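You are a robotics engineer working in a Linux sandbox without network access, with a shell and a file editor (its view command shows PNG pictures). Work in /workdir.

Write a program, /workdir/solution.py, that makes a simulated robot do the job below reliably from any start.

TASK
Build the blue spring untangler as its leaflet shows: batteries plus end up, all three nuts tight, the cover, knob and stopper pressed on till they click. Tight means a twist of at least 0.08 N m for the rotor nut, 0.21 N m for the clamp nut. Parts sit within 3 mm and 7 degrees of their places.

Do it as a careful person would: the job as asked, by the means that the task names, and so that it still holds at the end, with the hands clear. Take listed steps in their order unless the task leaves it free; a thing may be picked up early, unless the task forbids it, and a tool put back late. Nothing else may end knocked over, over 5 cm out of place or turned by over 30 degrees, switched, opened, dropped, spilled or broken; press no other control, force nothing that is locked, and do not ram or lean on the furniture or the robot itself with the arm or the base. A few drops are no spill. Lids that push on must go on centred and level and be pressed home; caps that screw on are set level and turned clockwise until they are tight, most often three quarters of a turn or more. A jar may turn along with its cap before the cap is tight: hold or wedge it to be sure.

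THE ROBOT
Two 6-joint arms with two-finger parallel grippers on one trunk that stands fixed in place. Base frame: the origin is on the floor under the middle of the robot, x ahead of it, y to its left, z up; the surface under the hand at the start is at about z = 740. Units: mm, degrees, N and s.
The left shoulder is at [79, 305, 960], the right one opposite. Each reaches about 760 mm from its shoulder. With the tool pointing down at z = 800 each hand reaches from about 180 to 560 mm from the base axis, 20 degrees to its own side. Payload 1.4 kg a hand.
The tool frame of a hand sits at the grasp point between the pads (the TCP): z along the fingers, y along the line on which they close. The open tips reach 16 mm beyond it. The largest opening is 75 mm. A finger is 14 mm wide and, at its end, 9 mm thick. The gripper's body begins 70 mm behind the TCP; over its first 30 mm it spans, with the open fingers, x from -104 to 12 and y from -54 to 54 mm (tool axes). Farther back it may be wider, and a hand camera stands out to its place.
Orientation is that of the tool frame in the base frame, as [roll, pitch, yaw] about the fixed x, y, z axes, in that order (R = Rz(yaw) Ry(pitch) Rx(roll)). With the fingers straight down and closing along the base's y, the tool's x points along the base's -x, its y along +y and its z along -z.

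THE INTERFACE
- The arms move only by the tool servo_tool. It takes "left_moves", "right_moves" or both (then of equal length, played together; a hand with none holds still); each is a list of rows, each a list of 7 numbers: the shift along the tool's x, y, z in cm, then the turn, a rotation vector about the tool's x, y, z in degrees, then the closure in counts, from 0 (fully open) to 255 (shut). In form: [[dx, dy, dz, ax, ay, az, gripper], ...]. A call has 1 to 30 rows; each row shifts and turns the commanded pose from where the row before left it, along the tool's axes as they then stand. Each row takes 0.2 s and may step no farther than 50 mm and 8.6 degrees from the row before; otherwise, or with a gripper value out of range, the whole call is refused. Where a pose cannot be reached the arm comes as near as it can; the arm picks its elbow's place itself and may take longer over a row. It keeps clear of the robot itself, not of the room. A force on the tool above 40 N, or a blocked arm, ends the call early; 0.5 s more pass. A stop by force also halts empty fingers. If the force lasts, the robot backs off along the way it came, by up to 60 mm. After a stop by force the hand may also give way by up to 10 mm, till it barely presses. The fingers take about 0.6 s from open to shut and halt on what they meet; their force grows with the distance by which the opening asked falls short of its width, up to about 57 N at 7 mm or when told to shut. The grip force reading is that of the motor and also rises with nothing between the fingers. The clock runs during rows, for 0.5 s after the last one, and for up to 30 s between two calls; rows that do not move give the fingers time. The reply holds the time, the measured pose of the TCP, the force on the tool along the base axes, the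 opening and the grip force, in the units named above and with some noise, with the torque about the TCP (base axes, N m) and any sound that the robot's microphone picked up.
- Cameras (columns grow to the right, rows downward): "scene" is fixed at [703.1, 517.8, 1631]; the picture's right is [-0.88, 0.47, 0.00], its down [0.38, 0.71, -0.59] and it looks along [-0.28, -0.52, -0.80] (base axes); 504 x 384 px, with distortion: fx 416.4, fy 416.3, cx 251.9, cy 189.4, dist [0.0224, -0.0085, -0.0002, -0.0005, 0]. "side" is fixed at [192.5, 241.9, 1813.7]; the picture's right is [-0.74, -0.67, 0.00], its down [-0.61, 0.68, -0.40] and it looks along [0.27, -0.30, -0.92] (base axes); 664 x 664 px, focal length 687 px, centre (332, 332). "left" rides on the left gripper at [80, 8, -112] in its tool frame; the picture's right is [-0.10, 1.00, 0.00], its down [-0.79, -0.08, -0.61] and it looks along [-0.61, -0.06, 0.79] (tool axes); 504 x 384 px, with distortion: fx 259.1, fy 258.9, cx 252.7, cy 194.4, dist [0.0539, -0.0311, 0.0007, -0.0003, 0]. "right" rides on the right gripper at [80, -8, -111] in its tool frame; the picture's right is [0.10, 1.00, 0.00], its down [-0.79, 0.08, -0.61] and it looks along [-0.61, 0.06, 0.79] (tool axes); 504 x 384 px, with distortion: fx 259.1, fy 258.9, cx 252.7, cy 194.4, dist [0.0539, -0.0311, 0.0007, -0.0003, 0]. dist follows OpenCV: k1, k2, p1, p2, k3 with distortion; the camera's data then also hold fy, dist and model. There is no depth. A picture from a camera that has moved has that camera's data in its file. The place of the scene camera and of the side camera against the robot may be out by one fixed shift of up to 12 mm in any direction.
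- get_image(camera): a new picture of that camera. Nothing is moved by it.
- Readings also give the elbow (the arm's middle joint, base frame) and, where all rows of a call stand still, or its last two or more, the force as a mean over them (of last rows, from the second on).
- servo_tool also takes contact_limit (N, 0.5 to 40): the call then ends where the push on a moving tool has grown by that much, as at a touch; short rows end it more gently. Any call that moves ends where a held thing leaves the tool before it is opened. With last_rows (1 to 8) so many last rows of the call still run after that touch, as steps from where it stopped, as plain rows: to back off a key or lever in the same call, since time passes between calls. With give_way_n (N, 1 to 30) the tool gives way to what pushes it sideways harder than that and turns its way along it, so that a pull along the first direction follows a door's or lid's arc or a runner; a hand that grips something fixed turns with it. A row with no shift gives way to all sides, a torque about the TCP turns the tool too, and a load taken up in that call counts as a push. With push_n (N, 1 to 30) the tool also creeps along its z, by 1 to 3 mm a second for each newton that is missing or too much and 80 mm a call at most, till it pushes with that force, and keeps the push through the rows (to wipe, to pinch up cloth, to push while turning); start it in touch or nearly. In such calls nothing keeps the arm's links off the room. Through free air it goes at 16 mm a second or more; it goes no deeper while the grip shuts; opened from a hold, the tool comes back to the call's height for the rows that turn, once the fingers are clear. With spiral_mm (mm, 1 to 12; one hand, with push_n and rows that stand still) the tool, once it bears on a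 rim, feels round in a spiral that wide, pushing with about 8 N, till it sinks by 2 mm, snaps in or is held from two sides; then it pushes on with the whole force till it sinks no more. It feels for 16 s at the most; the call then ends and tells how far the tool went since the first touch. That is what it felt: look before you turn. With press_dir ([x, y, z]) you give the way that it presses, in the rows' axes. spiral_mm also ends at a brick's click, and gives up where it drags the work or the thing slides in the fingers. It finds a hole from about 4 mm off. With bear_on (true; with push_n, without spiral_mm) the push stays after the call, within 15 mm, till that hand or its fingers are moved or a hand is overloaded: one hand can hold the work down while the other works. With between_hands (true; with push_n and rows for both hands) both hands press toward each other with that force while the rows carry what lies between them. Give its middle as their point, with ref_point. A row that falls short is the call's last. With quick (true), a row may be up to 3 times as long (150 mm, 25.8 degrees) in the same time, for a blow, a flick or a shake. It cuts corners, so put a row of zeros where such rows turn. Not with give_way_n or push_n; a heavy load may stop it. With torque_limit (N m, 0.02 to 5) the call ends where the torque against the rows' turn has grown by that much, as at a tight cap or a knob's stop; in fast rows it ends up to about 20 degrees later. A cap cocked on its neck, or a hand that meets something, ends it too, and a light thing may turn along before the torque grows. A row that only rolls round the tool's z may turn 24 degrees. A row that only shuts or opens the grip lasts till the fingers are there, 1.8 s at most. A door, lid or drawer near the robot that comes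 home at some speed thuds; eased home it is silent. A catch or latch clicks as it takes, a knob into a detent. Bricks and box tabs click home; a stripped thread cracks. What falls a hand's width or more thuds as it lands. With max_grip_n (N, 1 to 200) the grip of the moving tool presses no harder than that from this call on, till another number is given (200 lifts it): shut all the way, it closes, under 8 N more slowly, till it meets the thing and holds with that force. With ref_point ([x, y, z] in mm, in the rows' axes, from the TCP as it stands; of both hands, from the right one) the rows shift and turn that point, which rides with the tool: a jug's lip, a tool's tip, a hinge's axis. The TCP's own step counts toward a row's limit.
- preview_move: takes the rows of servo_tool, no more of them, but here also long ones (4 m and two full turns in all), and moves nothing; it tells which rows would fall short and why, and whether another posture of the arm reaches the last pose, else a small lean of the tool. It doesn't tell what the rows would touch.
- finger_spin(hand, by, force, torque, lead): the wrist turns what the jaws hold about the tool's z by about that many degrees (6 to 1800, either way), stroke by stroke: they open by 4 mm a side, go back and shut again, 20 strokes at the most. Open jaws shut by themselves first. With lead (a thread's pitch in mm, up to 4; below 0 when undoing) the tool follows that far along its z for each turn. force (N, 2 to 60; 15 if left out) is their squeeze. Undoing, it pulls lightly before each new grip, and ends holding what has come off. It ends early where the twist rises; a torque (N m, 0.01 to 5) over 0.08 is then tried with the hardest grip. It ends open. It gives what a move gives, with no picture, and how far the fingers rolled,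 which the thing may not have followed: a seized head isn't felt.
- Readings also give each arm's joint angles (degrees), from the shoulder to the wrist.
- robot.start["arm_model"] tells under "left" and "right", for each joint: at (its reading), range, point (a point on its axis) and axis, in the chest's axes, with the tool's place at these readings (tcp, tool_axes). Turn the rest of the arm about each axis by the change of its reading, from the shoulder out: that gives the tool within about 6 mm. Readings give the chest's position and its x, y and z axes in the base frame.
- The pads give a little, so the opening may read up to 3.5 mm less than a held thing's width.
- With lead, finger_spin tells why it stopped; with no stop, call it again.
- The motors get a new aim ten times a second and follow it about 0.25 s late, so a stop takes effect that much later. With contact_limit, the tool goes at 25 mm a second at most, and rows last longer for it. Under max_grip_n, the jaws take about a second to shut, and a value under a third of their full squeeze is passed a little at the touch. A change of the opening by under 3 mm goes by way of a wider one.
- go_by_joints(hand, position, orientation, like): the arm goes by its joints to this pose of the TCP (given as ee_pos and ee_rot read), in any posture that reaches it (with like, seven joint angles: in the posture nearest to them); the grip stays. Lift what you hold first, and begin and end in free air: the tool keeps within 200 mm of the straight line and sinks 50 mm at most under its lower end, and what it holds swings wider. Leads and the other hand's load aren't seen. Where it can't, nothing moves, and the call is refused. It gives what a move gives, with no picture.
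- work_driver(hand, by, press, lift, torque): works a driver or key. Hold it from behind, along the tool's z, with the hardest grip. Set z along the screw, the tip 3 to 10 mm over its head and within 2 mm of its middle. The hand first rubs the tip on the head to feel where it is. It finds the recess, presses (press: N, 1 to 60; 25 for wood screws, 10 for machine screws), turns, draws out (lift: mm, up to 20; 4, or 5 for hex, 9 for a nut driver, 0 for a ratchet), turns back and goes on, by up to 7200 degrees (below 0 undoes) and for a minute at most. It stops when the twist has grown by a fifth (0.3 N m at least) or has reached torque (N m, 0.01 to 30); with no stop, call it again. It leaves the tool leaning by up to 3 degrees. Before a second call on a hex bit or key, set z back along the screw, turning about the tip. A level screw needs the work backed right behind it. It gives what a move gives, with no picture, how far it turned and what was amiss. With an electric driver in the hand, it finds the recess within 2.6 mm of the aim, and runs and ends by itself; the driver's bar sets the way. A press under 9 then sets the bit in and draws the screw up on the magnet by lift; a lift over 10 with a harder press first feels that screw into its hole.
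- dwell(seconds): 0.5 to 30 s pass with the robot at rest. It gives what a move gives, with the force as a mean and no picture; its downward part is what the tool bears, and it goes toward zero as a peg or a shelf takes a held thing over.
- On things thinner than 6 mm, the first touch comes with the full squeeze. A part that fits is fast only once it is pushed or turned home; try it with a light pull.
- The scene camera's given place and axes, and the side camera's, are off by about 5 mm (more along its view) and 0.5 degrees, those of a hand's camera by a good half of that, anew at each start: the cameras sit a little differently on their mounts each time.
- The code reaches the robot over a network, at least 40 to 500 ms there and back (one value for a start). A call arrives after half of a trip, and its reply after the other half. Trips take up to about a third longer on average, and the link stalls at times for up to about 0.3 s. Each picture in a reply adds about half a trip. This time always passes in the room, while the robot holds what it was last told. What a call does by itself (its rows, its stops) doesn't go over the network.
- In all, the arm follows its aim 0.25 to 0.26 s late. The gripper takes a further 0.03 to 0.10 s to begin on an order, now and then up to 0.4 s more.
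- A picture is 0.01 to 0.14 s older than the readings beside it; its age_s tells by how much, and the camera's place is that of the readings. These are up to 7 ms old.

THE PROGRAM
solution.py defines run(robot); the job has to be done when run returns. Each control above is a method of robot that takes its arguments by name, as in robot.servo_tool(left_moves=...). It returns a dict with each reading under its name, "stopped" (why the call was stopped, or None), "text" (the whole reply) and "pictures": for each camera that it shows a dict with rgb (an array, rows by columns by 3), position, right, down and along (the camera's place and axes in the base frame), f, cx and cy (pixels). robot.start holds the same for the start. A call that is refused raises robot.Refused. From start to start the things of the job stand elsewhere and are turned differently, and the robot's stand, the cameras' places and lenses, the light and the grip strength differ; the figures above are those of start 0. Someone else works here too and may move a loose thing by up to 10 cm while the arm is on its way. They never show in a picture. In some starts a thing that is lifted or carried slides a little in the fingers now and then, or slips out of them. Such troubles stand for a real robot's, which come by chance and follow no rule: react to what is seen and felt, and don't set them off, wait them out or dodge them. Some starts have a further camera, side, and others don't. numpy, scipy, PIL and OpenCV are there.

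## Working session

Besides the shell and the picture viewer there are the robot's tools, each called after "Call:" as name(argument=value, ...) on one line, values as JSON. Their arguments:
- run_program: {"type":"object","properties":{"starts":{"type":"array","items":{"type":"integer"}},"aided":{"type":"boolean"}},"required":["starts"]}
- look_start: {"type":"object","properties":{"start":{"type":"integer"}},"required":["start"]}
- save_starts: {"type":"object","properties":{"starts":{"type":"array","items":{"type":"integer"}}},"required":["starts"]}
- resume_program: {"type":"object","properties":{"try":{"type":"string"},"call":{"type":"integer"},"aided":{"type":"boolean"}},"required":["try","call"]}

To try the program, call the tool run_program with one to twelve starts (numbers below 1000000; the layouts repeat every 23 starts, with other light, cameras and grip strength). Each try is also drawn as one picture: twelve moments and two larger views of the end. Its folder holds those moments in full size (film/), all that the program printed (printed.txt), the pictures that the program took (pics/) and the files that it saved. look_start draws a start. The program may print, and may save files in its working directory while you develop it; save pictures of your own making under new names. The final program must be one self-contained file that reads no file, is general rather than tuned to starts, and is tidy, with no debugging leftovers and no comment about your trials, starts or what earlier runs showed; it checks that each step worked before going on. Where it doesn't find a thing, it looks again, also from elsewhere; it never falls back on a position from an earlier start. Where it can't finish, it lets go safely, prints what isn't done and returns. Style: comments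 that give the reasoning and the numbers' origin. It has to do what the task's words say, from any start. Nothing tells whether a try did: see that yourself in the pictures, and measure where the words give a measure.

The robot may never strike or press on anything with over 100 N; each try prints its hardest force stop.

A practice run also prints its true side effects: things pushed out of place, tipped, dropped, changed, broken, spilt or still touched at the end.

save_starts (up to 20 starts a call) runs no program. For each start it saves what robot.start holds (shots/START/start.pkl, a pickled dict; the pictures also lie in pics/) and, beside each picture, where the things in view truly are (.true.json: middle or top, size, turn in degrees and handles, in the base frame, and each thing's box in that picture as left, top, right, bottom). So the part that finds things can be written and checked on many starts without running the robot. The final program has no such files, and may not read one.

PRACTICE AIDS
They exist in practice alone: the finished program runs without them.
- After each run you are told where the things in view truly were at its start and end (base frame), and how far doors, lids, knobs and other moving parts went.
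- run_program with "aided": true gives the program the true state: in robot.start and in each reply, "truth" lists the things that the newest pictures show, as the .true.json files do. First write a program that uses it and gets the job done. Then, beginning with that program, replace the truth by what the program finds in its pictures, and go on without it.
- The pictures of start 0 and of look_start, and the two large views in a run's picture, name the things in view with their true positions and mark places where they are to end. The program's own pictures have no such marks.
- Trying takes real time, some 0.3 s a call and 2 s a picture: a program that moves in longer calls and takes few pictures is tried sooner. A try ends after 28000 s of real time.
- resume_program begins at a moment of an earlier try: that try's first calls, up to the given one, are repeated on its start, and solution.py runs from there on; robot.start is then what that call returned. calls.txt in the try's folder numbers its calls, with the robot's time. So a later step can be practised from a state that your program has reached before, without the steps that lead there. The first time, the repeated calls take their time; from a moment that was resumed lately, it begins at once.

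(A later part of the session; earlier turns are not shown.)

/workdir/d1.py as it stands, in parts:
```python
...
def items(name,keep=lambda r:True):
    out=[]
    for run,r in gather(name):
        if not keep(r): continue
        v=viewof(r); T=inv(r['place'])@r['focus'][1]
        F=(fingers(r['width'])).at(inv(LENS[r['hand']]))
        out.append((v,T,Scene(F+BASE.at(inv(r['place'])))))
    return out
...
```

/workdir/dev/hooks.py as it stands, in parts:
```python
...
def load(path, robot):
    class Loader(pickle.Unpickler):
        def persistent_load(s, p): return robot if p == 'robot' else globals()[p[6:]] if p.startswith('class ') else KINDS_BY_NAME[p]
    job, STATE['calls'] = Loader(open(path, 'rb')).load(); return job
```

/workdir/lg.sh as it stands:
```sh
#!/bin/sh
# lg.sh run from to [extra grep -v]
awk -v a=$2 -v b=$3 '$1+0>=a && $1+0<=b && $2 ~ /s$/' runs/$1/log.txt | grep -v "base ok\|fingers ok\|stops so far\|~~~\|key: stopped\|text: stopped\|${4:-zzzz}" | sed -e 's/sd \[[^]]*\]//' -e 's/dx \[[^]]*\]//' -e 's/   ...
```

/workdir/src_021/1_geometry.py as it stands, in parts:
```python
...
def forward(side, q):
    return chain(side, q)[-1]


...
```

```bash
cd /workdir && ./lg.sh 021_start140 196 345 "prove\|park" | cut -c1-150 | awk '$1<225 || $1>285'
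```

```text
 197 548s settle calls 2 miss 1.0 sag [ 1. -0. -0. 1. 0. -0.]
 197 548s travel right [ 31.8 19.1 124.6 12.1 -1. -1.1] miss 1.0
 198 548s r part ok sh 0.92 pr 0.84 n 108 d 189 -> [-167.9 21.8 0.1] lean 0.2 yaw 0.4 | err [-2.5 -0.2 0. ] true tilt 0 yaw 72
 199 551s settle calls 1 miss 1.2 sag [ 1. -0. -1. 1. 0. -0.]
 200 551s r part ok sh 0.94 pr 0.86 n 114 d 169 -> [-167.9 21.9 0.2] lean 0.2 yaw 0.4 | err [-2.5 -0.1 0.1] true tilt 0 yaw 72
 201 554s settle calls 1 miss 1.1 sag [ 0. 0. -1. 1. 0. 0.]
 202 554s r part ok sh 0.88 pr 0.80 n 112 d 157 -> [-167.8 21.8 0.3] lean 0.4 yaw 0.4 | err [-2.5 -0.2 0.3] true tilt 0 yaw 72
 203 556s grip 0 w 22.3 force 27.5
 204 560s settle calls 1 miss 1.2 sag [ 1. -1. -2. 1. 0. -1.]
 205 560s r part ok sh 0.92 pr 0.86 n 97 d 158 -> [-168.9 23.4 43.9] lean 0.9 yaw 0.8 | err [-1.6 -0.7 -0.1] true tilt 0 yaw 73
 205 560s insert spacer 
 206 568s settle calls 1 miss 1.9 sag [-0. -0. -3. 0. 1. -0.]
 206 568s travel right [17.6 49.2 50.6 70. 17.5 72.1] miss 1.9
 206 568s watch 
 207 575s travel left [-47.6 7.6 113.4 7.5 8.8 39.5] miss 3.7
 207 575s align 3.0
 208 575s l part ok sh 0.90 pr 0.89 n 20 d 342 -> [ -3. -1.1 140.7] lean 0.6 yaw 60.1 | err [-0.2 -0.8 -0.3] true tilt 1 yaw 132
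 209 575s r part ok sh 0.64 pr 0.59 n 100 d 156 -> [ -3.6 -1.9 140.2] lean 0.5 yaw 59.8 | err [-0.8 -1.7 -0.9] true tilt 1 yaw 132
 209 575s r part BAD sh 0.55 pr 0.50 n 96 d 155 -> [ -3.6 -1.9 140.2] lean 0.5 yaw 59.8 | err [-0.8 -1.7 -0.9] true tilt 1 yaw 132
 210 578s settle calls 1 miss 2.2 sag [ 1. -1. -0. -2. 1. 0.]
 211 578s l part BAD sh 0.89 pr 0.87 n 18 d 346 -> [ 1. -2. 141.6] lean 0.1 yaw 59.8 | err [-0.2 -1.9 -0.5] true tilt 1 yaw 132
 212 578s r part ok sh 0.64 pr 0.59 n 103 d 156 -> [ 0. -1.5 141.1] lean 0.3 yaw 59.8 | err [-1.1 -1.4 -0.9] true tilt 1 yaw 132
 212 578s r part BAD sh 0.62 pr 0.57 n 99 d 156 -> [ 0. -1.5 141.1] lean 0.3 yaw 59.8 | err [-1.1 -1.4 -0.9] true tilt 1 yaw 132
 213 582s settle calls 1 miss 1.1 sag [ 0. -0. -2. 0. 1. -0.]
 213 582s align 1.8
 214 582s l part BAD sh 1.00 pr 0.95 n 13 d 362 -> [ 0.2 0.7 94.1] lean 0.2 yaw 60.2 | err [-0.9 -0.1 -2. ] true tilt 1 yaw 133
 215 582s r part BAD sh 0.54 pr 0.49 n 52 d 156 -> [ 0.3 -0.5 94.7] lean 0.2 yaw 60.0 | err [-0.9 -1.4 -1.3] true tilt 1 yaw 133
 215 582s r part BAD sh 0.69 pr 0.58 n 35 d 150 -> [ 0.3 -0.5 94.7] lean 0.2 yaw 60.0 | err [-0.9 -1.4 -1.3] true tilt 1 yaw 133
 215 582s SETBACK the spacer is not to be made out in the hand
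 215 582s recover
 218 590s put_away
 219 594s settle calls 1 miss 1.7 sag [ 1. -1. -2. -0. 2. 0.]
 220 594s r part ok sh 0.63 pr 0.59 n 102 d 156 -> [ -0.7 -1.7 147.6] lean 0.2 yaw 59.9 | err [-0.7 -1.5 -1.4] true tilt 1 yaw 133
 220 594s r part BAD sh 0.64 pr 0.57 n 101 d 153 -> [ -0.7 -1.7 147.6] lean 0.2 yaw 59.9 | err [-0.7 -1.5 -1.4] true tilt 1 yaw 133
 220 594s set_down 39.3
 221 603s settle calls 1 miss 1.5 sag [-0. -0. -1. -1. 2. 0.]
 221 603s travel right [ 46.6 10.9 118.6 27.4 3.6 13.5] miss 1.5
 222 603s r part ok sh 0.89 pr 0.77 n 98 d 157 -> [-231.7 87.6 107.4] lean 0.9 yaw 30.3 | err [-2. -1.9 1.3] true tilt 1 yaw 103
 223 608s settle calls 1 miss 0.9 sag [ 0. -1. -0. -2. 0. 1.]
 224 610s bear [-230.5 90.1 1.1] lean 0.1 yaw 30.3 w 22.3 F [1.7, 1.2, 2.2]
 224 610s let_go 39.3
 286 759s grip 62 w 61.0 force 0.1
 287 765s settle calls 1 miss 1.8 sag [ 0. -0. -1. 0. -0. -0.]
 287 765s inspect rotor
 288 768s travel left [-54.3 37.2 94.9 29.3 -10.4 -21.3] miss 3.0
 291 782s travel right [ 35.8 20.3 125. 16.9 36.2 62.8] miss 3.2
 292 782s plan rotor rotor rotor right cost 3 60/10>-81/10 open 62/62 tcp [ 0.2 -1. 19. ] final True cpu 195
 292 782s take rotor 
 294 790s settle calls 2 miss 1.6 sag [-1. -1. -1. 0. 1. 0.]
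 294 790s travel right [ 49.3 28. 110.2 28. 1.2 12.1] miss 1.6
 295 790s r part ok sh 0.89 pr 0.82 n 298 d 190 -> [-228.3 102.7 0.7] lean 0.4 yaw 140.9 | err [-1.5 -0.8 0.6] true tilt 0 yaw -39
 296 793s settle calls 1 miss 0.5 sag [-1. -2. -0. 0. 2. 0.]
 297 793s r part ok sh 0.90 pr 0.81 n 317 d 171 -> [-228.5 102.7 1.1] lean 0.6 yaw 140.9 | err [-1.7 -0.8 1. ] true tilt 0 yaw -39
 298 796s settle calls 1 miss 1.1 sag [-1. -1. 0. -0. 1. 0.]
 299 796s r part ok sh 0.90 pr 0.81 n 330 d 158 -> [-228.8 102.6 1.3] lean 0.6 yaw 140.9 | err [-2. -0.9 1.2] true tilt 0 yaw -39
 300 798s grip 0 w 43.3 force 28.5
 301 802s settle calls 1 miss 1.6 sag [-1. -3. 0. -1. -0. 0.]
 302 802s r part ok sh 0.81 pr 0.73 n 323 d 158 -> [-229.9 101.9 44.9] lean 1.4 yaw 141.1 | err [-1. -1.7 1.8] true tilt 0 yaw -39
 302 802s insert rotor 
 307 823s settle calls 5 miss 6.7 sag [-0. -1. -7. 12. 1. 1.]
 307 823s travel right [ 17.7 56.3 37.3 84. -11.7 -97.4] miss 6.7
 307 823s watch 
 308 829s travel left [-40. 16.5 133. -35.6 -1.2 57. ] miss 3.3
 308 829s align 3.0
 309 829s l part ok sh 0.77 pr 0.68 n 105 d 307 -> [ 7.8 2.2 138.1] lean 1.6 yaw -0.1 | err [-1.8 -1.7 -0. ] true tilt 2 yaw 179
 310 829s r part ok sh 0.74 pr 0.58 n 319 d 158 -> [ 8.5 1.9 137.8] lean 1.9 yaw -0.4 | err [-1. -2. -0.3] true tilt 2 yaw 179
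 314 840s SETBACK the right arm stays 16 mm from where it is sent
 314 840s recover
 317 847s put_away
 321 858s SETBACK the right arm stays 27 mm from where it is sent
 321 858s recover
 323 860s put_away
 327 871s SETBACK the right arm stays 14 mm from where it is sent
 327 871s recover
 329 872s put_away
 332 881s settle calls 3 miss 2.1 sag [ 0. -1. -1. 12. 1. 1.]
 333 881s r part ok sh 0.68 pr 0.54 n 319 d 158 -> [ 30.1 9.5 236. ] lean 15.6 yaw -0.9 | err [ 1.1 -1.4 -0.4] true tilt 16 yaw -180
 333 881s set_down 60.3
 336 892s settle calls 3 miss 3.2 sag [-0. -2. -2. 4. 1. 1.]
 336 892s travel right [ 43.8 15. 117.7 32.2 0.8 11.7] miss 3.2
 337 892s r part ok sh 0.78 pr 0.70 n 323 d 158 -> [-235.1 49.3 85.9] lean 0.3 yaw 135.1 | err [-3.1 -3.3 1.8] true tilt 1 yaw -46
 338 896s settle calls 1 miss 0.9 sag [-0. -1. -1. 2. -0. 0.]
 339 898s bear [-230.7 53.1 1.2] lean 0.2 yaw 135.3 w 42.9 F [1.1, 2.2, 0.5]
 339 898s let_go 60.3
 341 900s grip 60 w 60.2 force 0.0
 342 905s settle calls 1 miss 1.4 sag [-0. -0. -1. -0. 1. -0.]
 344 909s inspect rotor
 345 917s travel right [ 35. 21.8 120. 21.1 15.5 12.3] miss 2.8
```

```bash
cd /workdir && sed -n 95,198p src/1_geometry.py; grep -nE "^ *(30[2-9]|31[0-9]|32[0-9]|33[0-2])[ :.]" runs/021_start140/calls.txt | cut -c1-260 | head -40; head -c 600 runs/021_start140/calls.txt
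```

```text
    """Covariance of a twist whose six errors are independent."""
    return np.diag(np.r_[np.ones(3) * mm, np.radians(np.ones(3) * degrees)] ** 2)


def norm(v):
    return np.linalg.norm(v, axis=-1)


def unit(v):
    return v / (norm(v)[..., None] + 1e-12)


def wrap(degrees, period=360):
    return (degrees + period / 2) % period - period / 2


def bearing(v):
    return math.degrees(math.atan2(v[1], v[0]))


def lean(T):
    """Angle between the pose's z and the vertical."""
    return math.degrees(math.acos(np.clip(T[2, 2], -1, 1)))


# ---------------------------------------------------------------- the arm's links
# Lengths and ranges are those of robot.start["arm_model"]. The six joints that move are, in this order:
# shoulder yaw, shoulder pitch, elbow, wrist pitch, wrist side tilt, roll.

DOWN = Ry(180)
UPPER_ARM, FOREARM = 264.0, math.hypot(245, 60)
STRAIGHT = math.degrees(math.atan2(60, 245))
BENT = 19  # with the elbow any straighter the arm stays short of its aim, and its friction reads as a large force
LOWEST = np.array([-148, -88, STRAIGHT, -88, -88, -118])
HIGHEST = np.array([148, 118, 175, 88, 88, 118])
AXES = (2, 1, 1, 1, 0, 2)
LINKS = (np.eye(4), shift(20, 0, 0), up(264) @ Ry(-90), shift(245, 0, 60) @ Ry(-90), up(-74), np.eye(4))
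TOOL = shift(-44, 0, -166.3) @ DOWN
SLAB_FRONT, SLAB_TOP = 184, 884  # the slab that carries the shoulders, as the fixed cameras show it


def shoulder(side):
    """side is 1 for the left arm and -1 for the right."""
    return np.array([60.0, 300.0 * side, 960.0])


def chain(side, q):
    """Frames of the six joints and of the tool."""
    frames = [shift(*shoulder(side))]
    for link, axis, angle in zip(LINKS, AXES, q):
        frames.append(frames[-1] @ link @ spin(axis, angle))
    return frames[1:] + [frames[-1] @ TOOL]


def forward(side, q):
    return chain(side, q)[-1]


def backward(side, T, least=1):
    """Joint angles (elbow up) for one tool pose or a stack of them.

    An arm that is too short by up to 10 mm points at the pose with its elbow bent by least degrees; beyond that, NaN.
    """
    F = T @ inv(TOOL)
    W = F[..., :3, 3] - shoulder(side)
    yaw = np.degrees(np.arctan2(W[..., 1], W[..., 0]))
    M = Rz(-yaw) @ F
    pitch = np.arctan2(M[..., 0, 2], M[..., 2, 2])
    r, z = norm(W[..., :2]) - 20 + 74 * np.sin(pitch), W[..., 2] + 74 * np.cos(pitch)
    c = (r * r + z * z - UPPER_ARM ** 2 - FOREARM ** 2) / (2 * UPPER_ARM * FOREARM)
    c = np.where((c > -1) & (c < 1.075), np.minimum(c, math.cos(math.radians(least))), np.nan)
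    bend = np.arccos(c)
    upper = np.degrees(np.arctan2(r, z) - np.arctan2(FOREARM * np.sin(bend), UPPER_ARM + FOREARM * c))
    elbow = np.degrees(bend) + STRAIGHT
    return np.stack([yaw, upper, elbow, 180 + np.degrees(pitch) - upper - elbow,
                     -np.degrees(np.arcsin(np.clip(M[..., 1, 2], -1, 1))),
                     np.degrees(np.arctan2(M[..., 1, 0], M[..., 1, 1]))], -1)


def jacobian(side, q, point):
    """Shift of a point that rides with the tool (mm) and turn of the tool (rad) per radian of each joint."""
    frames = chain(side, q)
    axes = np.array([F[:3, axis] for F, axis in zip(frames, AXES)])
    return np.vstack([np.cross(axes, point - np.array(frames)[:6, :3, 3]).T, axes.T])


def wrist_room(q):
    """How far the nearer of the wrist's two joints is from the slab."""
    yaw, upper, elbow, wrist = np.radians(np.moveaxis(q, -1, 0)[:4])
    links = np.array([UPPER_ARM * np.exp(1j * upper), FOREARM * np.exp(1j * (upper + elbow - math.radians(STRAIGHT))),
                      74 * np.exp(1j * (upper + elbow + wrist))]).cumsum(0)[1:]
    x, z = shoulder(1)[0] + (20 + links.imag) * np.cos(yaw), shoulder(1)[2] + links.real
    return np.hypot(np.maximum(x - SLAB_FRONT, 0), np.maximum(z - SLAB_TOP, 0)).min(0)


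def strain(q):
    """Cost of a posture: infinite beyond the joints' ends, and rising near them and as the elbow straightens.

    The robot refuses to bring its wrist within about 50 mm of the slab.
    """
    room, slab = np.minimum(q - LOWEST, HIGHEST - q), wrist_room(q)
    cost = ((np.maximum([12, 12, 45, 12, 25, 25] - room, 0) / [6, 6, 15, 6, 12, 12]) ** 2).sum(-1)
    cost += (np.maximum(BENT + 14 - room[..., 2], 0) / 4) ** 2 + (np.maximum(85 - slab, 0) / 8) ** 2
    return np.where((room > [3, 3, BENT + 2, 3, 3, 3]).all(-1) & (slab > 55), cost + (q[..., 4] / 60) ** 2, np.inf)
302:302 801.6 s get_image
303:303 810.8 s servo_tool
304:304 815.4 s servo_tool
305:305 817.8 s servo_tool
306:306 820.3 s servo_tool
307:307 822.7 s servo_tool
308:308 829.0 s servo_tool
309:309 829.1 s get_image
310:310 829.4 s get_image
311:311 832.3 s servo_tool
312:312 834.7 s servo_tool
313:313 837.1 s servo_tool
314:314 839.6 s servo_tool
315:315 840.4 s go_by_joints
316:316 846.3 s servo_tool
317:317 847.1 s go_by_joints
318:318 851.0 s servo_tool
319:319 853.4 s servo_tool
320:320 855.8 s servo_tool
321:321 858.4 s servo_tool
322:322 859.2 s go_by_joints
323:323 860.0 s go_by_joints
324:324 863.5 s servo_tool
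325:325 865.9 s servo_tool
326:326 868.4 s servo_tool
327:327 870.9 s servo_tool
328:328 871.7 s go_by_joints
329:329 872.5 s go_by_joints
330:330 875.8 s servo_tool
331:331 878.3 s servo_tool
332:332 880.7 s servo_tool
1 2.5 s go_by_joints
2 4.5 s servo_tool
3 4.6 s get_image
4 10.5 s servo_tool
5 10.6 s get_image
6 12.8 s servo_tool
7 12.9 s get_image
8 14.8 s go_by_joints
9 17.4 s servo_tool
10 21.7 s servo_tool
11 21.8 s get_image
12 29.4 s servo_tool
13 34.6 s servo_tool
14 34.8 s get_image
15 43.5 s servo_tool
16 43.6 s get_image
17 47.6 s servo_tool
18 47.7 s get_image
19 55.1 s servo_tool
20 55.2 s get_image
21 78.0 s servo_tool
22 78.1 s get_image
23 83.5 s servo_tool
24 83.6 s get_image
25 90.2 s servo_tool
26 90.3 s get_image
27 96.7 s servo_tool
28 96.8 s get_image
29 101.9 s servo_tool
30 102.0 s
```

```bash
cd /workdir && python3 - <<'EOF'
import pickle,json,glob,numpy as np
exec(open('src/1_geometry.py').read())
np.set_printoptions(precision=1,suppress=True,linewidth=170)
s=pickle.load(open('shots/0/start.pkl','rb'))
for h in ('left','right'):
    m=s['arm_model'][h]
    print(h,[ (j['at'],j['range']) for j in (m['joints'] if isinstance(m,dict) else m)])
def views(r):
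    f=open(f'runs/{r}/views.pkl','rb')
    while True:
        try: yield pickle.load(f)
        except EOFError: return
for r,cs in (('021_start140',(310,333)),('021_start138',(585,595,635))):
    for v in views(r):
        if v[0] in cs and v[3]=='base': print(r,v[0],v[2],v[8], forward(-1,v[8])[:3,3])
EOF
awk '$1>=303 && $1<=333' runs/021_start140/log.txt | grep -v "base ok" | cut -c1-250 | grep "text\|key"; grep -n "stays" runs/0*/log.txt | cut -c1-140
```

```text
018_start116
   r z0 81.0 0.00(6.2) 0.55(5.2) 3.11(6.1) 4.47(6.2) 5.36(6.1) 5.97(6.2) 6.00(6.1) 6.00(6.1) end 75.0
   c+ z0 132.6 0.00(7.8) 1.86(7.8) 3.74(7.7) 5.61(7.9) 6.86(8.1) 7.80(7.5) 7.79(8.0) 7.79(8.5) 7.80(8.5) 7.80(8.6) end 124.6
   c- z0 132.6 0.00(7.8) 1.85(8.3) 3.70(8.2) 5.57(8.2) 7.06(8.2) 7.27(8.3) 7.34(8.2) 7.43(8.1) 7.49(8.4) end 124.7
018_start118
   r z0 81.0 0.00(6.2) 0.61(5.1) 3.15(6.2) 3.71(5.2) 5.46(6.2) 5.98(6.2) 5.98(6.1) 6.00(6.1) end 75.0
   c+ z0 132.6 0.00(8.1) 1.85(8.0) 3.73(8.0) 5.60(8.1) 6.85(8.1) 7.79(7.3) 7.78(8.1) 7.78(8.4) 7.78(8.3) 7.78(8.4) end 124.6
   c- z0 132.7 0.00(6.4) 1.86(6.4) 3.71(6.3) 5.26(6.4) 6.20(6.4) 7.09(6.7) 7.18(7.0) 7.26(6.8) 7.35(7.2) 7.44(6.9) 7.50(7.0) end 124.6
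018_start120
   r z0 81.0 0.00(6.3) 0.64(5.3) 3.28(6.2) 4.80(6.0) 5.61(6.2) 5.99(6.2) 5.99(6.2) 5.99(6.2) end 75.0
   c+ z0 132.6 0.00(7.8) 1.87(7.9) 3.75(7.8) 5.62(7.7) 6.92(7.8) 7.58(7.3) 7.58(7.5) 7.58(7.3) 7.58(7.9) 7.58(8.0) 7.63(8.0) end 124.7
   c- z0 132.6 0.00(6.7) 1.88(6.9) 3.75(7.0) 5.61(6.7) 6.49(6.8) 7.43(7.3) 7.56(7.1) 7.61(7.8) end 124.7
018_start122
   r z0 81.0 0.00(6.4) 0.64(5.3) 3.27(6.4) 4.89(6.4) 5.69(6.3) 5.99(6.3) 6.00(6.2) 6.00(6.3) end 75.0
   c+ z0 132.7 0.00(7.8) 1.87(7.8) 3.73(7.8) 5.59(7.8) 6.81(7.9) 8.68(9.0) 8.68(8.9) 8.68(9.2) 8.73(9.0) 8.79(9.2) 8.83(9.3) end 124.7
   c- z0 132.6 0.00(7.9) 1.85(7.9) 3.72(7.9) 5.59(8.0) 6.84(7.9) 7.60(7.9) 7.60(8.0) 7.64(8.0) 7.64(8.1) 7.64(8.1) 7.64(8.0) 7.64(8.0) end 124.6
018_start125
   r z0 81.0 0.00(6.3) 0.55(5.3) 1.76(5.1) 1.76(5.7) 1.76(5.2) 4.20(6.0) 4.20(6.1) 4.84(5.9) 4.84(6.1) 5.30(5.8) 5.29(6.2) 5.64(6.1) end 76.0
   c+ z0 132.6 0.00(7.9) 1.84(7.8) 3.69(7.9) 5.57(8.0) 6.82(7.9) 7.76(7.8) 7.76(7.9) 7.76(7.9) 7.75(8.0) 7.75(7.9) end 124.6
   c- z0 132.6 0.00(7.0) 1.67(7.1) 3.35(7.4) 5.01(7.2) 5.01(5.9) 7.09(7.2) 7.29(7.3) 7.39(7.5) 7.48(7.4) 7.50(7.4) end 124.6
018_start127
   r z0 81.0 0.00(6.3) 1.48(6.2) 2.97(6.2) 4.47(6.1) 5.23(6.2) 5.96(6.1) 5.96(6.1) 6.01(6.1) 6.01(6.1) end 75.0
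   c+ z0 132.6 0.00(7.0) 1.65(7.1) 3.29(7.0) 4.95(7.2) 6.20(7.0) 6.62(6.9) 6.62(7.1) 6.62(7.1) 7.02(7.1) 7.14(7.3) 7.25(7.0) 7.35(7.4) 7.45(7.0) 7.49(7.1) end 124.6
   c- z0 132.6 0.00(6.6) 1.66(7.0) 3.29(7.1) 4.96(7.2) 4.96(6.1) 7.04(7.1) 7.71(7.2) 7.77(7.3) 7.78(7.2) 7.77(6.9) 7.77(7.2) 7.77(7.2) end 124.6
018_start128
   r z0 81.0 0.00(6.4) 0.63(5.3) 3.25(6.3) 4.84(6.2) 5.65(6.3) 5.99(6.3) 5.99(6.3) 6.00(6.3) end 75.0
   c+ z0 132.6 0.00(8.0) 1.66(8.1) 3.32(8.0) 4.97(8.1) 6.62(7.9) 7.44(7.9) 7.44(7.7) 7.44(7.8) 7.52(7.8) 7.58(8.1) end 124.6
   c- z0 132.6 0.00(8.1) 1.86(8.1) 3.74(8.0) 5.61(8.0) 6.86(8.2) 7.60(8.0) 7.62(8.1) 7.65(8.2) end 124.7
018_start129
   r z0 81.0 0.00(6.2) 0.57(5.2) 2.02(6.2) 2.02(6.1) 2.60(5.1) 4.88(6.3) 5.66(6.1) 5.98(6.1) 6.00(6.1) end 75.0
   c+ z0 132.6 0.00(7.4) 1.66(7.5) 3.33(7.4) 4.99(7.4) 4.98(6.3) 7.05(7.5) 7.05(7.9) 7.05(7.7) 7.39(7.9) 7.48(7.6) 7.53(7.6) 7.55(7.7) end 124.6
   c- z0 132.6 0.00(7.5) 1.64(7.5) 3.30(7.6) 4.97(7.5) 6.64(7.3) 7.47(7.6) 7.65(7.5) 7.70(7.7) 7.71(7.7) end 124.6
018_start132
   r z0 81.0 0.00(6.3) 0.53(5.2) 3.09(6.2) 3.64(5.1) 4.94(6.0) 4.95(6.9) 4.95(6.3) 5.11(6.0) 5.10(7.0) 5.10(6.1) 5.39(6.0) 5.38(6.9) 5.38(6.1) 5.97(6.2) 5.97(6.2) 5.98(6.4) 5.98(6.2) 5.99(6.2) 5.99(6.2) end 75.0
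   c+ z0 132.7 0.00(7.9) 1.85(8.1) 3.68(8.0) 5.55(7.9) 6.80(7.9) 7.74(7.9) 7.74(7.9) 7.74(8.0) 7.74(8.1) 7.75(8.0) end 124.6
   c- z0 132.6 0.00(7.8) 1.87(8.0) 3.74(7.8) 5.59(7.8) 6.78(7.7) 7.30(7.8) 7.39(7.9) 7.48(7.8) 7.50(7.9) end 124.6
018_start133
   r z0 81.0 0.00(6.3) 0.57(5.3) 3.14(6.2) 3.63(5.1) 5.43(6.2) 5.99(6.2) 5.99(6.2) 6.00(6.2) end 75.0
   c+ z0 132.6 0.00(7.8) 1.86(7.8) 3.71(7.7) 5.56(7.8) 6.80(7.7) 7.42(7.7) 7.42(7.2) 7.42(7.4) 7.57(7.6) 7.58(7.5) end 124.6
   c- z0 132.6 0.00(7.3) 1.66(7.3) 3.33(7.2) 5.00(7.3) 5.00(6.0) 7.08(7.3) 7.58(7.4) 7.60(7.3) 7.65(7.2) end 124.6
018_start136
   r z0 81.0 0.00(6.3) 0.59(5.3) 3.19(6.3) 3.78(5.3) 4.54(5.3) 6.00(6.3) 6.00(6.2) 6.00(6.2) end 75.0
021_start138
   r z0 81.0 0.00(6.2) 0.60(5.2) 3.15(6.2) 3.71(5.3) 5.49(6.2) 5.96(6.2) 6.00(6.2) 6.00(6.1) end 75.0
   c+ z0 132.6 0.00(7.6) 1.64(7.7) 3.30(7.3) 4.97(7.4) 4.97(6.4) 7.05(7.5) 7.05(7.8) 7.05(7.4) 7.35(7.5) 7.45(7.5) 7.55(7.5) end 124.6
   c- z0 132.6 0.00(7.7) 1.66(7.9) 3.33(7.7) 5.00(7.7) 6.67(7.8) 7.50(7.8) 7.67(8.0) 7.71(7.7) end 124.6
021_start140
   r z0 81.0 0.00(6.2) 0.53(5.1) 3.06(6.3) 3.60(5.3) 5.48(6.2) 5.98(6.2) 5.98(6.2) 6.01(6.2) end 75.0
   c+ z0 132.6 0.00(7.2) 1.65(7.3) 3.32(7.3) 4.98(7.5) 4.98(6.1) 7.06(7.4) 7.06(7.3) 7.06(7.2) 7.40(7.4) 7.48(7.3) 7.56(7.3) end 124.7
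   c- z0 132.6 0.00(7.0) 1.64(7.2) 3.30(7.3) 4.96(7.3) 4.95(6.1) 7.04(7.0) 7.65(7.3) 7.65(7.2) 7.69(6.8) end 124.6
021_start142
   r z0 81.0 0.00(6.6) 0.63(5.6) 3.27(6.5) 4.89(6.5) 5.71(6.3) 5.97(6.3) 6.00(6.3) end 75.0
   c+ z0 132.6 0.00(7.8) 1.86(7.9) 3.73(7.8) 5.61(7.9) 6.86(7.7) 7.17(7.5) 7.17(7.6) 7.17(7.6) 7.43(7.9) 7.50(7.8) 7.56(7.7) end 124.6
   c- z0 132.6 0.00(7.5) 1.86(7.5) 3.70(7.5) 5.56(7.5) 6.81(7.6) 7.60(7.7) 7.64(7.7) 7.69(7.7) end 124.6
021_start146
   r z0 81.0 0.00(6.3) 0.53(5.2) 3.02(6.2) 3.52(5.2) 5.40(6.1) 5.96(6.1) 5.97(6.1) 6.00(6.1) end 75.0
   c+ z0 132.6 0.00(8.1) 1.86(8.2) 3.69(8.1) 5.55(8.1) 7.11(8.1) 7.73(7.4) 7.73(7.8) 7.73(8.1) 7.73(8.0) 7.74(8.0) end 124.6
   c- z0 132.6 0.00(7.1) 1.84(7.1) 3.69(7.2) 5.56(7.2) 6.50(7.1) 7.19(7.0) 7.29(7.3) 7.37(7.0) 7.44(7.2) 7.50(7.2) end 124.6
021_start147
   r z0 81.0 0.00(6.3) 0.63(5.4) 3.22(6.3) 4.81(6.3) 5.59(6.3) 5.96(6.3) 5.98(6.3) 6.00(6.3) end 75.0
   c+ z0 132.6 0.00(8.0) 1.65(8.0) 3.32(8.0) 4.98(8.1) 6.65(7.9) 7.48(7.7) 7.48(7.7) 7.48(8.0) 7.53(8.1) 7.58(8.1) 7.62(7.9) end 124.7
   c- z0 132.6 0.00(7.9) 1.86(8.1) 3.74(7.9) 5.61(8.0) 6.85(8.2) 7.55(8.1) 7.57(8.1) 7.61(8.1) end 124.6
021_start148
   r z0 81.0 0.00(6.3) 0.52(5.3) 3.05(6.2) 3.55(5.3) 5.44(6.2) 5.97(6.2) 5.97(6.2) 5.99(6.2) end 75.0
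   c+ z0 132.6 0.00(7.6) 1.84(7.5) 3.72(7.6) 5.59(7.6) 6.84(7.5) 6.84(7.4) 6.84(7.4) 7.26(7.7) 7.36(7.7) 7.45(7.7) 7.50(7.8) end 124.6
   c- z0 132.6 0.00(7.5) 1.62(7.3) 3.28(7.5) 4.95(7.4) 6.61(7.3) 7.45(7.2) 7.67(7.6) 7.74(7.6) end 124.7
021_start149
   r z0 81.0 0.00(6.2) 0.55(5.2) 3.15(6.1) 3.56(5.2) 5.31(6.2) 5.97(6.1) 5.98(6.2) 6.00(6.2) end 75.0
   c+ z0 132.6 0.00(7.6) 1.66(7.7) 3.33(7.7) 5.00(7.9) 6.66(7.9) 7.50(7.7) 7.50(7.7) 7.50(7.8) 7.51(7.7) 7.59(7.9) 7.61(7.9) end 124.6
   c- z0 132.6 0.00(8.2) 1.66(8.1) 3.33(8.0) 4.99(8.1) 6.66(8.2) 7.49(8.3) 7.55(8.0) 7.55(7.7) 7.56(7.7) 7.60(7.9) end 124.6
021_start153
   r z0 81.0 0.00(6.6) 0.61(5.4) 3.23(6.4) 4.86(6.4) 5.66(6.4) 5.98(6.3) 5.99(6.3) 6.00(6.2) end 75.0
   c+ z0 132.6 0.00(8.0) 1.64(8.1) 3.31(8.1) 4.97(8.2) 6.64(8.1) 7.48(8.1) 7.48(7.9) 7.48(8.1) 7.52(7.9) 7.57(8.0) 7.59(8.1) end 124.6
   c- z0 132.7 0.00(7.9) 1.88(8.0) 3.76(8.1) 5.64(8.0) 6.88(8.0) 7.56(8.2) 7.57(8.1) 7.61(8.1) end 124.7
021_start155
   r z0 81.0 0.00(6.2) 0.54(5.2) 3.12(6.2) 3.62(5.2) 5.37(6.3) 5.97(6.3) 5.98(6.3) 6.00(6.3) end 75.0
   c+ z0 132.6 0.00(8.1) 1.85(8.2) 3.70(8.2) 5.57(8.3) 7.13(8.3) 8.07(7.1) 8.06(7.5) 8.06(7.7) 8.06(7.8) end 124.7
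   c- z0 132.7 0.00(7.7) 1.87(7.8) 3.71(7.7) 4.68(7.7) 5.18(7.4) 5.24(7.4) 5.24(6.4) 5.24(6.4) 5.25(6.9) 5.33(6.8) 5.42(6.8) 5.51(7.0) 5.62(7.0) 5.73(6.7) 5.83(6.5) 5.93(6.6) 6.04(6.6) 6.03(6.7) 6.03(6.8) 6.55(7.2) 6.64(7.2) 6.74(7.4) 6.83(7.4) 6.89(7.5) end 125.6
021_start157
   r z0 81.0 0.00(6.2) 0.54(5.2) 3.12(6.2) 3.73(5.3) 4.54(5.2) 5.97(6.3) 5.99(6.2) 6.00(6.2) end 75.0
   c+ z0 132.6 0.00(7.8) 1.85(8.0) 3.73(7.8) 5.60(7.8) 6.85(7.9) 7.78(7.6) 7.78(7.6) 7.78(7.8) 7.78(7.9) 7.78(7.9) end 124.6
   c- z0 132.7 0.00(7.4) 1.64(7.5) 3.31(7.4) 4.97(7.4) 6.22(6.9) 7.03(7.0) 7.23(7.1) 7.33(7.1) 7.42(7.1) 8.72(8.4) 8.75(8.3) end 124.6
021_start160
runs/016_start62/log.txt:256: 180   508s   SETBACK the left arm stays 6 mm from where it is sent
runs/016_start62/log.txt:317: 236   636s    SETBACK the left arm stays 6 mm from where it is sent
runs/016_start62/log.txt:372: 283   752s    SETBACK the left arm stays 6 mm from where it is sent
runs/016_start62/log.txt:430: 337   883s    SETBACK the left arm stays 6 mm from where it is sent
runs/016_start71/log.txt:750: 610  1306s   SETBACK the right arm stays 6 mm from where it is sent
runs/016_start76/log.txt:767: 600  1465s   SETBACK the left arm stays 22 mm from where it is sent
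runs/016_start76/log.txt:771: 607  1479s    SETBACK the left arm stays 22 mm from where it is sent
runs/016_start78/log.txt:640: 500  1346s   SETBACK the left arm stays 22 mm from where it is sent
runs/016_start78/log.txt:644: 507  1360s    SETBACK the left arm stays 23 mm from where it is sent
runs/016_start78/log.txt:648: 514  1374s    SETBACK the left arm stays 17 mm from where it is sent
runs/017_start106/log.txt:285: 227   716s     SETBACK the left arm stays 6 mm from where it is sent
runs/018_start125/log.txt:564: 396  1000s     SETBACK the right arm stays 12 mm from where it is sent
runs/018_start125/log.txt:586: 439  1122s     SETBACK the right arm stays 12 mm from where it is sent
runs/018_start125/log.txt:608: 468  1196s     SETBACK the right arm stays 12 mm from where it is sent
runs/018_start125/log.txt:630: 497  1270s     SETBACK the right arm stays 12 mm from where it is sent
runs/018_start125/log.txt:652: 523  1332s     SETBACK the right arm stays 11 mm from where it is sent
runs/018_start132/log.txt:514: 400   982s     SETBACK the right arm stays 12 mm from where it is sent
runs/018_start132/log.txt:536: 422  1036s     SETBACK the right arm stays 11 mm from where it is sent
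runs/018_start132/log.txt:559: 450  1105s     SETBACK the right arm stays 13 mm from where it is sent
runs/020_start125/log.txt:61: 313   773s    SETBACK the right arm stays 25 mm from where it is sent
runs/021_start138/log.txt:846: 625  1688s    SETBACK the right arm stays 17 mm from where it is sent
runs/021_start138/log.txt:850: 631  1702s    SETBACK the right arm stays 33 mm from where it is sent
runs/021_start140/log.txt:509: 314   840s    SETBACK the right arm stays 16 mm from where it is sent
runs/021_start140/log.txt:513: 321   858s    SETBACK the right arm stays 27 mm from where it is sent
runs/021_start140/log.txt:517: 327   871s    SETBACK the right arm stays 14 mm from where it is sentTraceback (most recent call last):
  File "<stdin>", line 7, in <module>
KeyError: 'joints'
```

```bash
cd /workdir && mv nt.py nut_travel.py && rm -rf __pycache__/nt.* && python3 - <<'EOF'
import pickle,json,glob,numpy as np
exec(open('src/1_geometry.py').read())
np.set_printoptions(precision=1,suppress=True,linewidth=170)
s=pickle.load(open('shots/0/start.pkl','rb'))
m=s['arm_model']['right']
print([(k,v.get('range')) if isinstance(v,dict) else k for k,v in m.items()] if isinstance(m,dict) else m)
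print(str(m)[:900])
def views(r):
    f=open(f'runs/{r}/views.pkl','rb')
    while True:
        try: yield pickle.load(f)
        except EOFError: return
for r,cs in (('021_start140',(310,333)),('021_start138',(585,595,635))):
    for v in views(r):
        if v[0] in cs and v[3]=='base': print(r,v[0],v[2],v[8], forward(-1,v[8])[:3,3])
EOF
```

```text
['at', 'range', 'point', 'axis', 'slides', 'tcp', 'tool_axes']
{'at': [7.61, 2.2, 0.0, 93.99, 82.36, 89.23, 7.52], 'range': [[-148.0, 173.0], [-88.0, 118.0], [0.0, 0.0], [2.0, 175.0], [-88.0, 88.0], [2.0, 178.0], [-118.0, 118.0]], 'point': [[60.0, -300.0, -40.9], [79.8, -297.3, 0.0], [79.8, -297.3, 0.0], [89.8, -296.0, 263.8], [337.7, -262.9, 297.1], [378.7, -257.4, 224.1], [340.4, -262.0, 187.8]], 'axis': [[0.0, 0.0, 1.0], [-0.1325, 0.9912, 0.0], [0.0, 0.0, 0.0], [-0.1325, 0.9912, 0.0], [-0.1325, 0.9912, 0.0], [-0.9909, -0.1325, -0.0254], [0.0234, 0.0166, -0.9996]], 'slides': [False, False, False, False, False, False, False], 'tcp': [299.5, -259.9, 55.8], 'tool_axes': [[-0.9997, -0.0017, -0.0235], [-0.0021, 0.9999, 0.0166], [0.0234, 0.0166, -0.9996]]}
021_start140 310 right [ 17.8  56.7  37.3  82.4 -11.9 -97.6] [ 543.7 -136.1  903.2]
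021_start140 333 right [ 18.   48.1  31.9  82.  -12.7 -97.8] [ 561.  -130.6 1005.3]
021_start138 585 right [17.2 48.7 43.7 75.5 12.5 61.1] [ 534.3 -154.5  940. ]
021_start138 595 right [17.4 49.7 41.4 75.7 12.6 61.2] [ 540.3 -151.2  942.8]
021_start138 635 right [17.3 47.1 36.3 77.7 14.2 91.5] [ 567.3 -143.8  995.2]
```

```bash
cd /workdir && cat lib.py | head -40; cat > off.py <<'EOF'
import os,sys,glob,pickle
os.makedirs('/tmp/w',exist_ok=True); os.chdir('/tmp/w')
for f in sorted(glob.glob('/workdir/src/*.py'))+['/workdir/dev/hooks.py']: exec(compile(open(f).read(),f,'exec'))
for r in sorted(glob.glob('/workdir/runs/021*')):
    job=load(sorted(glob.glob(r+'/state_*'))[-1],None)
    mx={}
    f=open(r+'/views.pkl','rb')
    while True:
        try: v=pickle.load(f); mx.setdefault(v[2],[]).append(v[8])
        except EOFError: break
    print(r[-3:],*[f"{h} {job.belief.value[h,'offsets']} max q4 {np.max(mx[h],0)[3]:.1f}" for h in ('left','right')])
EOF
python3 off.py
```

```text
import glob,json,pickle,sys
for f in sorted(glob.glob('/workdir/src/*.py')): exec(open(f).read())
np.set_printoptions(precision=1,suppress=True,linewidth=200)
def loads(path):
    out=[]
    with open(path,'rb') as f:
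        while True:
            try: out.append(pickle.load(f))
            except EOFError: return out
def pictures(run):
    return sorted(glob.glob(f'/workdir/runs/{run}/pics/*.png'),key=lambda p:int(p.split('/')[-1].split('_')[0]))
def picture(path):
    d=json.load(open(path[:-4]+'.json')); d['rgb']=cv2.imread(path)[...,::-1].copy(); return d
def records(run):
    """per picture: dict(view with .place, call, hand, focus, width, q)"""
    P=[p for p in pictures(run) if not p.split('/')[-1].startswith('000')]; out={}
    for call,pic,hand,name,good,place,focus,width,q in loads(f'/workdir/runs/{run}/views.pkl'):
        out[pic]=dict(call=call,pic=pic,hand=hand,place=place,focus=focus,width=width,q=q,path=P[pic-1],good=good,name=name)
    return [out[k] for k in sorted(out)]
def viewof(r):
    v=View(picture(r['path'])); v.place=r['place']; v.T=up(740)@v.place; return v
def lens(run,hand):
    d=picture(f'/workdir/runs/{run}/pics/000_{hand}.png'); return None
def crop(v,mesh,T,S=260,pad=8,others=None,both=True):
    uv=v.pixel(move(T,mesh.V));c=(uv.min(0)+uv.max(0))/2;r=np.ptp(uv,axis=0).max()/2+pad;k=S/2/r
    M=np.array([[-k,0,S/2+k*c[0]],[0,-k,S/2+k*c[1]]]);im=cv2.warpAffine((255*(v.rgb/255.)**.65).astype('uint8')[...,::-1].copy(),M,(S,S),flags=cv2.INTER_CUBIC);o=im.copy()
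    e=Edges(v,mesh,T,others,1.5)
    for p,w in zip(v.pixel(move(T,e.P))@M[:,:2].T+M[:,2],e.sign): cv2.circle(o,tuple((p*16).astype(int)),12,(0,255,0) if w==0 else (0,0,255),-1,cv2.LINE_AA,4)
    return np.hstack([im,o]) if both else o
def sheet(ims,n):
    ims=ims+[ims[0]*0]*(-len(ims)%n);cv2.imwrite('/workdir/v/a.png',np.vstack([np.hstack(ims[i:i+n]) for i in range(0,len(ims),n)]))
LENS={'left':pose(np.c_[[-.10,1,0],[-.79,-.08,-.61],[-.61,-.06,.79]],[80,8,-112]),'right':pose(np.c_[[.10,1,0],[-.79,.08,-.61],[-.61,.06,.79]],[80,-8,-111])}
for h in LENS:
    u,_,w=np.linalg.svd(LENS[h][:3,:3]); LENS[h][:3,:3]=u@w
def state(path):
    class Loader(pickle.Unpickler):
        def persistent_load(s,p): return None if p=='robot' else globals()[p[6:]] if p.startswith('class ') else {k.name:k for k in globals().values() if isinstance(k,Kind)}[p]
    return Loader(open(path,'rb')).load()[0]
def rebuilt(j,run,calls=None):
    """prepared views for these calls, with job j's base"""
138 left [-0.4  0.6 -0.3  3.3  0.7 -2.8] max q4 57.9 right [-0.8  0.5 -0.3  4.9  0.7  1.4] max q4 77.7
140 left [-0.8 -0.1  0.3  1.5  0.6 -2.4] max q4 61.4 right [-1.5  0.3  0.2  3.6  1.2 -0.1] max q4 82.4
142 left [-1.5 -0.4 -0.  -2.   1.8  0.5] max q4 75.0 right [-0.7  0.2  0.   0.3 -1.6 -0.7] max q4 71.8
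146 left [ 0.2  0.3 -0.2  1.5  1.2  3. ] max q4 71.8 right [ 0.1 -0.   0.2  0.3  0.4  2.5] max q4 84.4
147 left [-0.2  0.5 -0.4  0.4  2.2 -1. ] max q4 73.7 right [ 0.4  0.3 -0.2 -0.8  0.4  3.7] max q4 63.5
148 left [ 0.4  0.   0.2  0.3 -0.4 -0.6] max q4 57.4 right [-0.7 -0.   0.3  0.   1.1 -0.4] max q4 82.5
149 left [-1.1 -0.   0.   0.  -0.1  4.1] max q4 54.8 right [-0.1  0.8 -0.6  3.2 -4.   0.6] max q4 82.5
153 left [ 1.3  0.9 -0.2  3.9 -0.  -2.4] max q4 74.2 right [ 1.5  0.1  0.1  0.4 -1.3  0.2] max q4 70.6
155 left [ 1.8  0.3  0.4  2.9 -0.7  0.5] max q4 65.7 right [ 1.2  0.2 -0.1  0.3 -0.9 -2.3] max q4 74.7
157 left [-0.5 -0.1 -0.2 -0.8 -0.5  0.2] max q4 66.0 right [-1.9 -0.2  0.4  0.6  1.8  0.2] max q4 73.2
160 left [-0.9  0.5 -0.6 -0.8 -1.  -4.6] max q4 80.1 right [-1.7  0.3  0.1  1.9  0.4 -0.2] max q4 72.3
```

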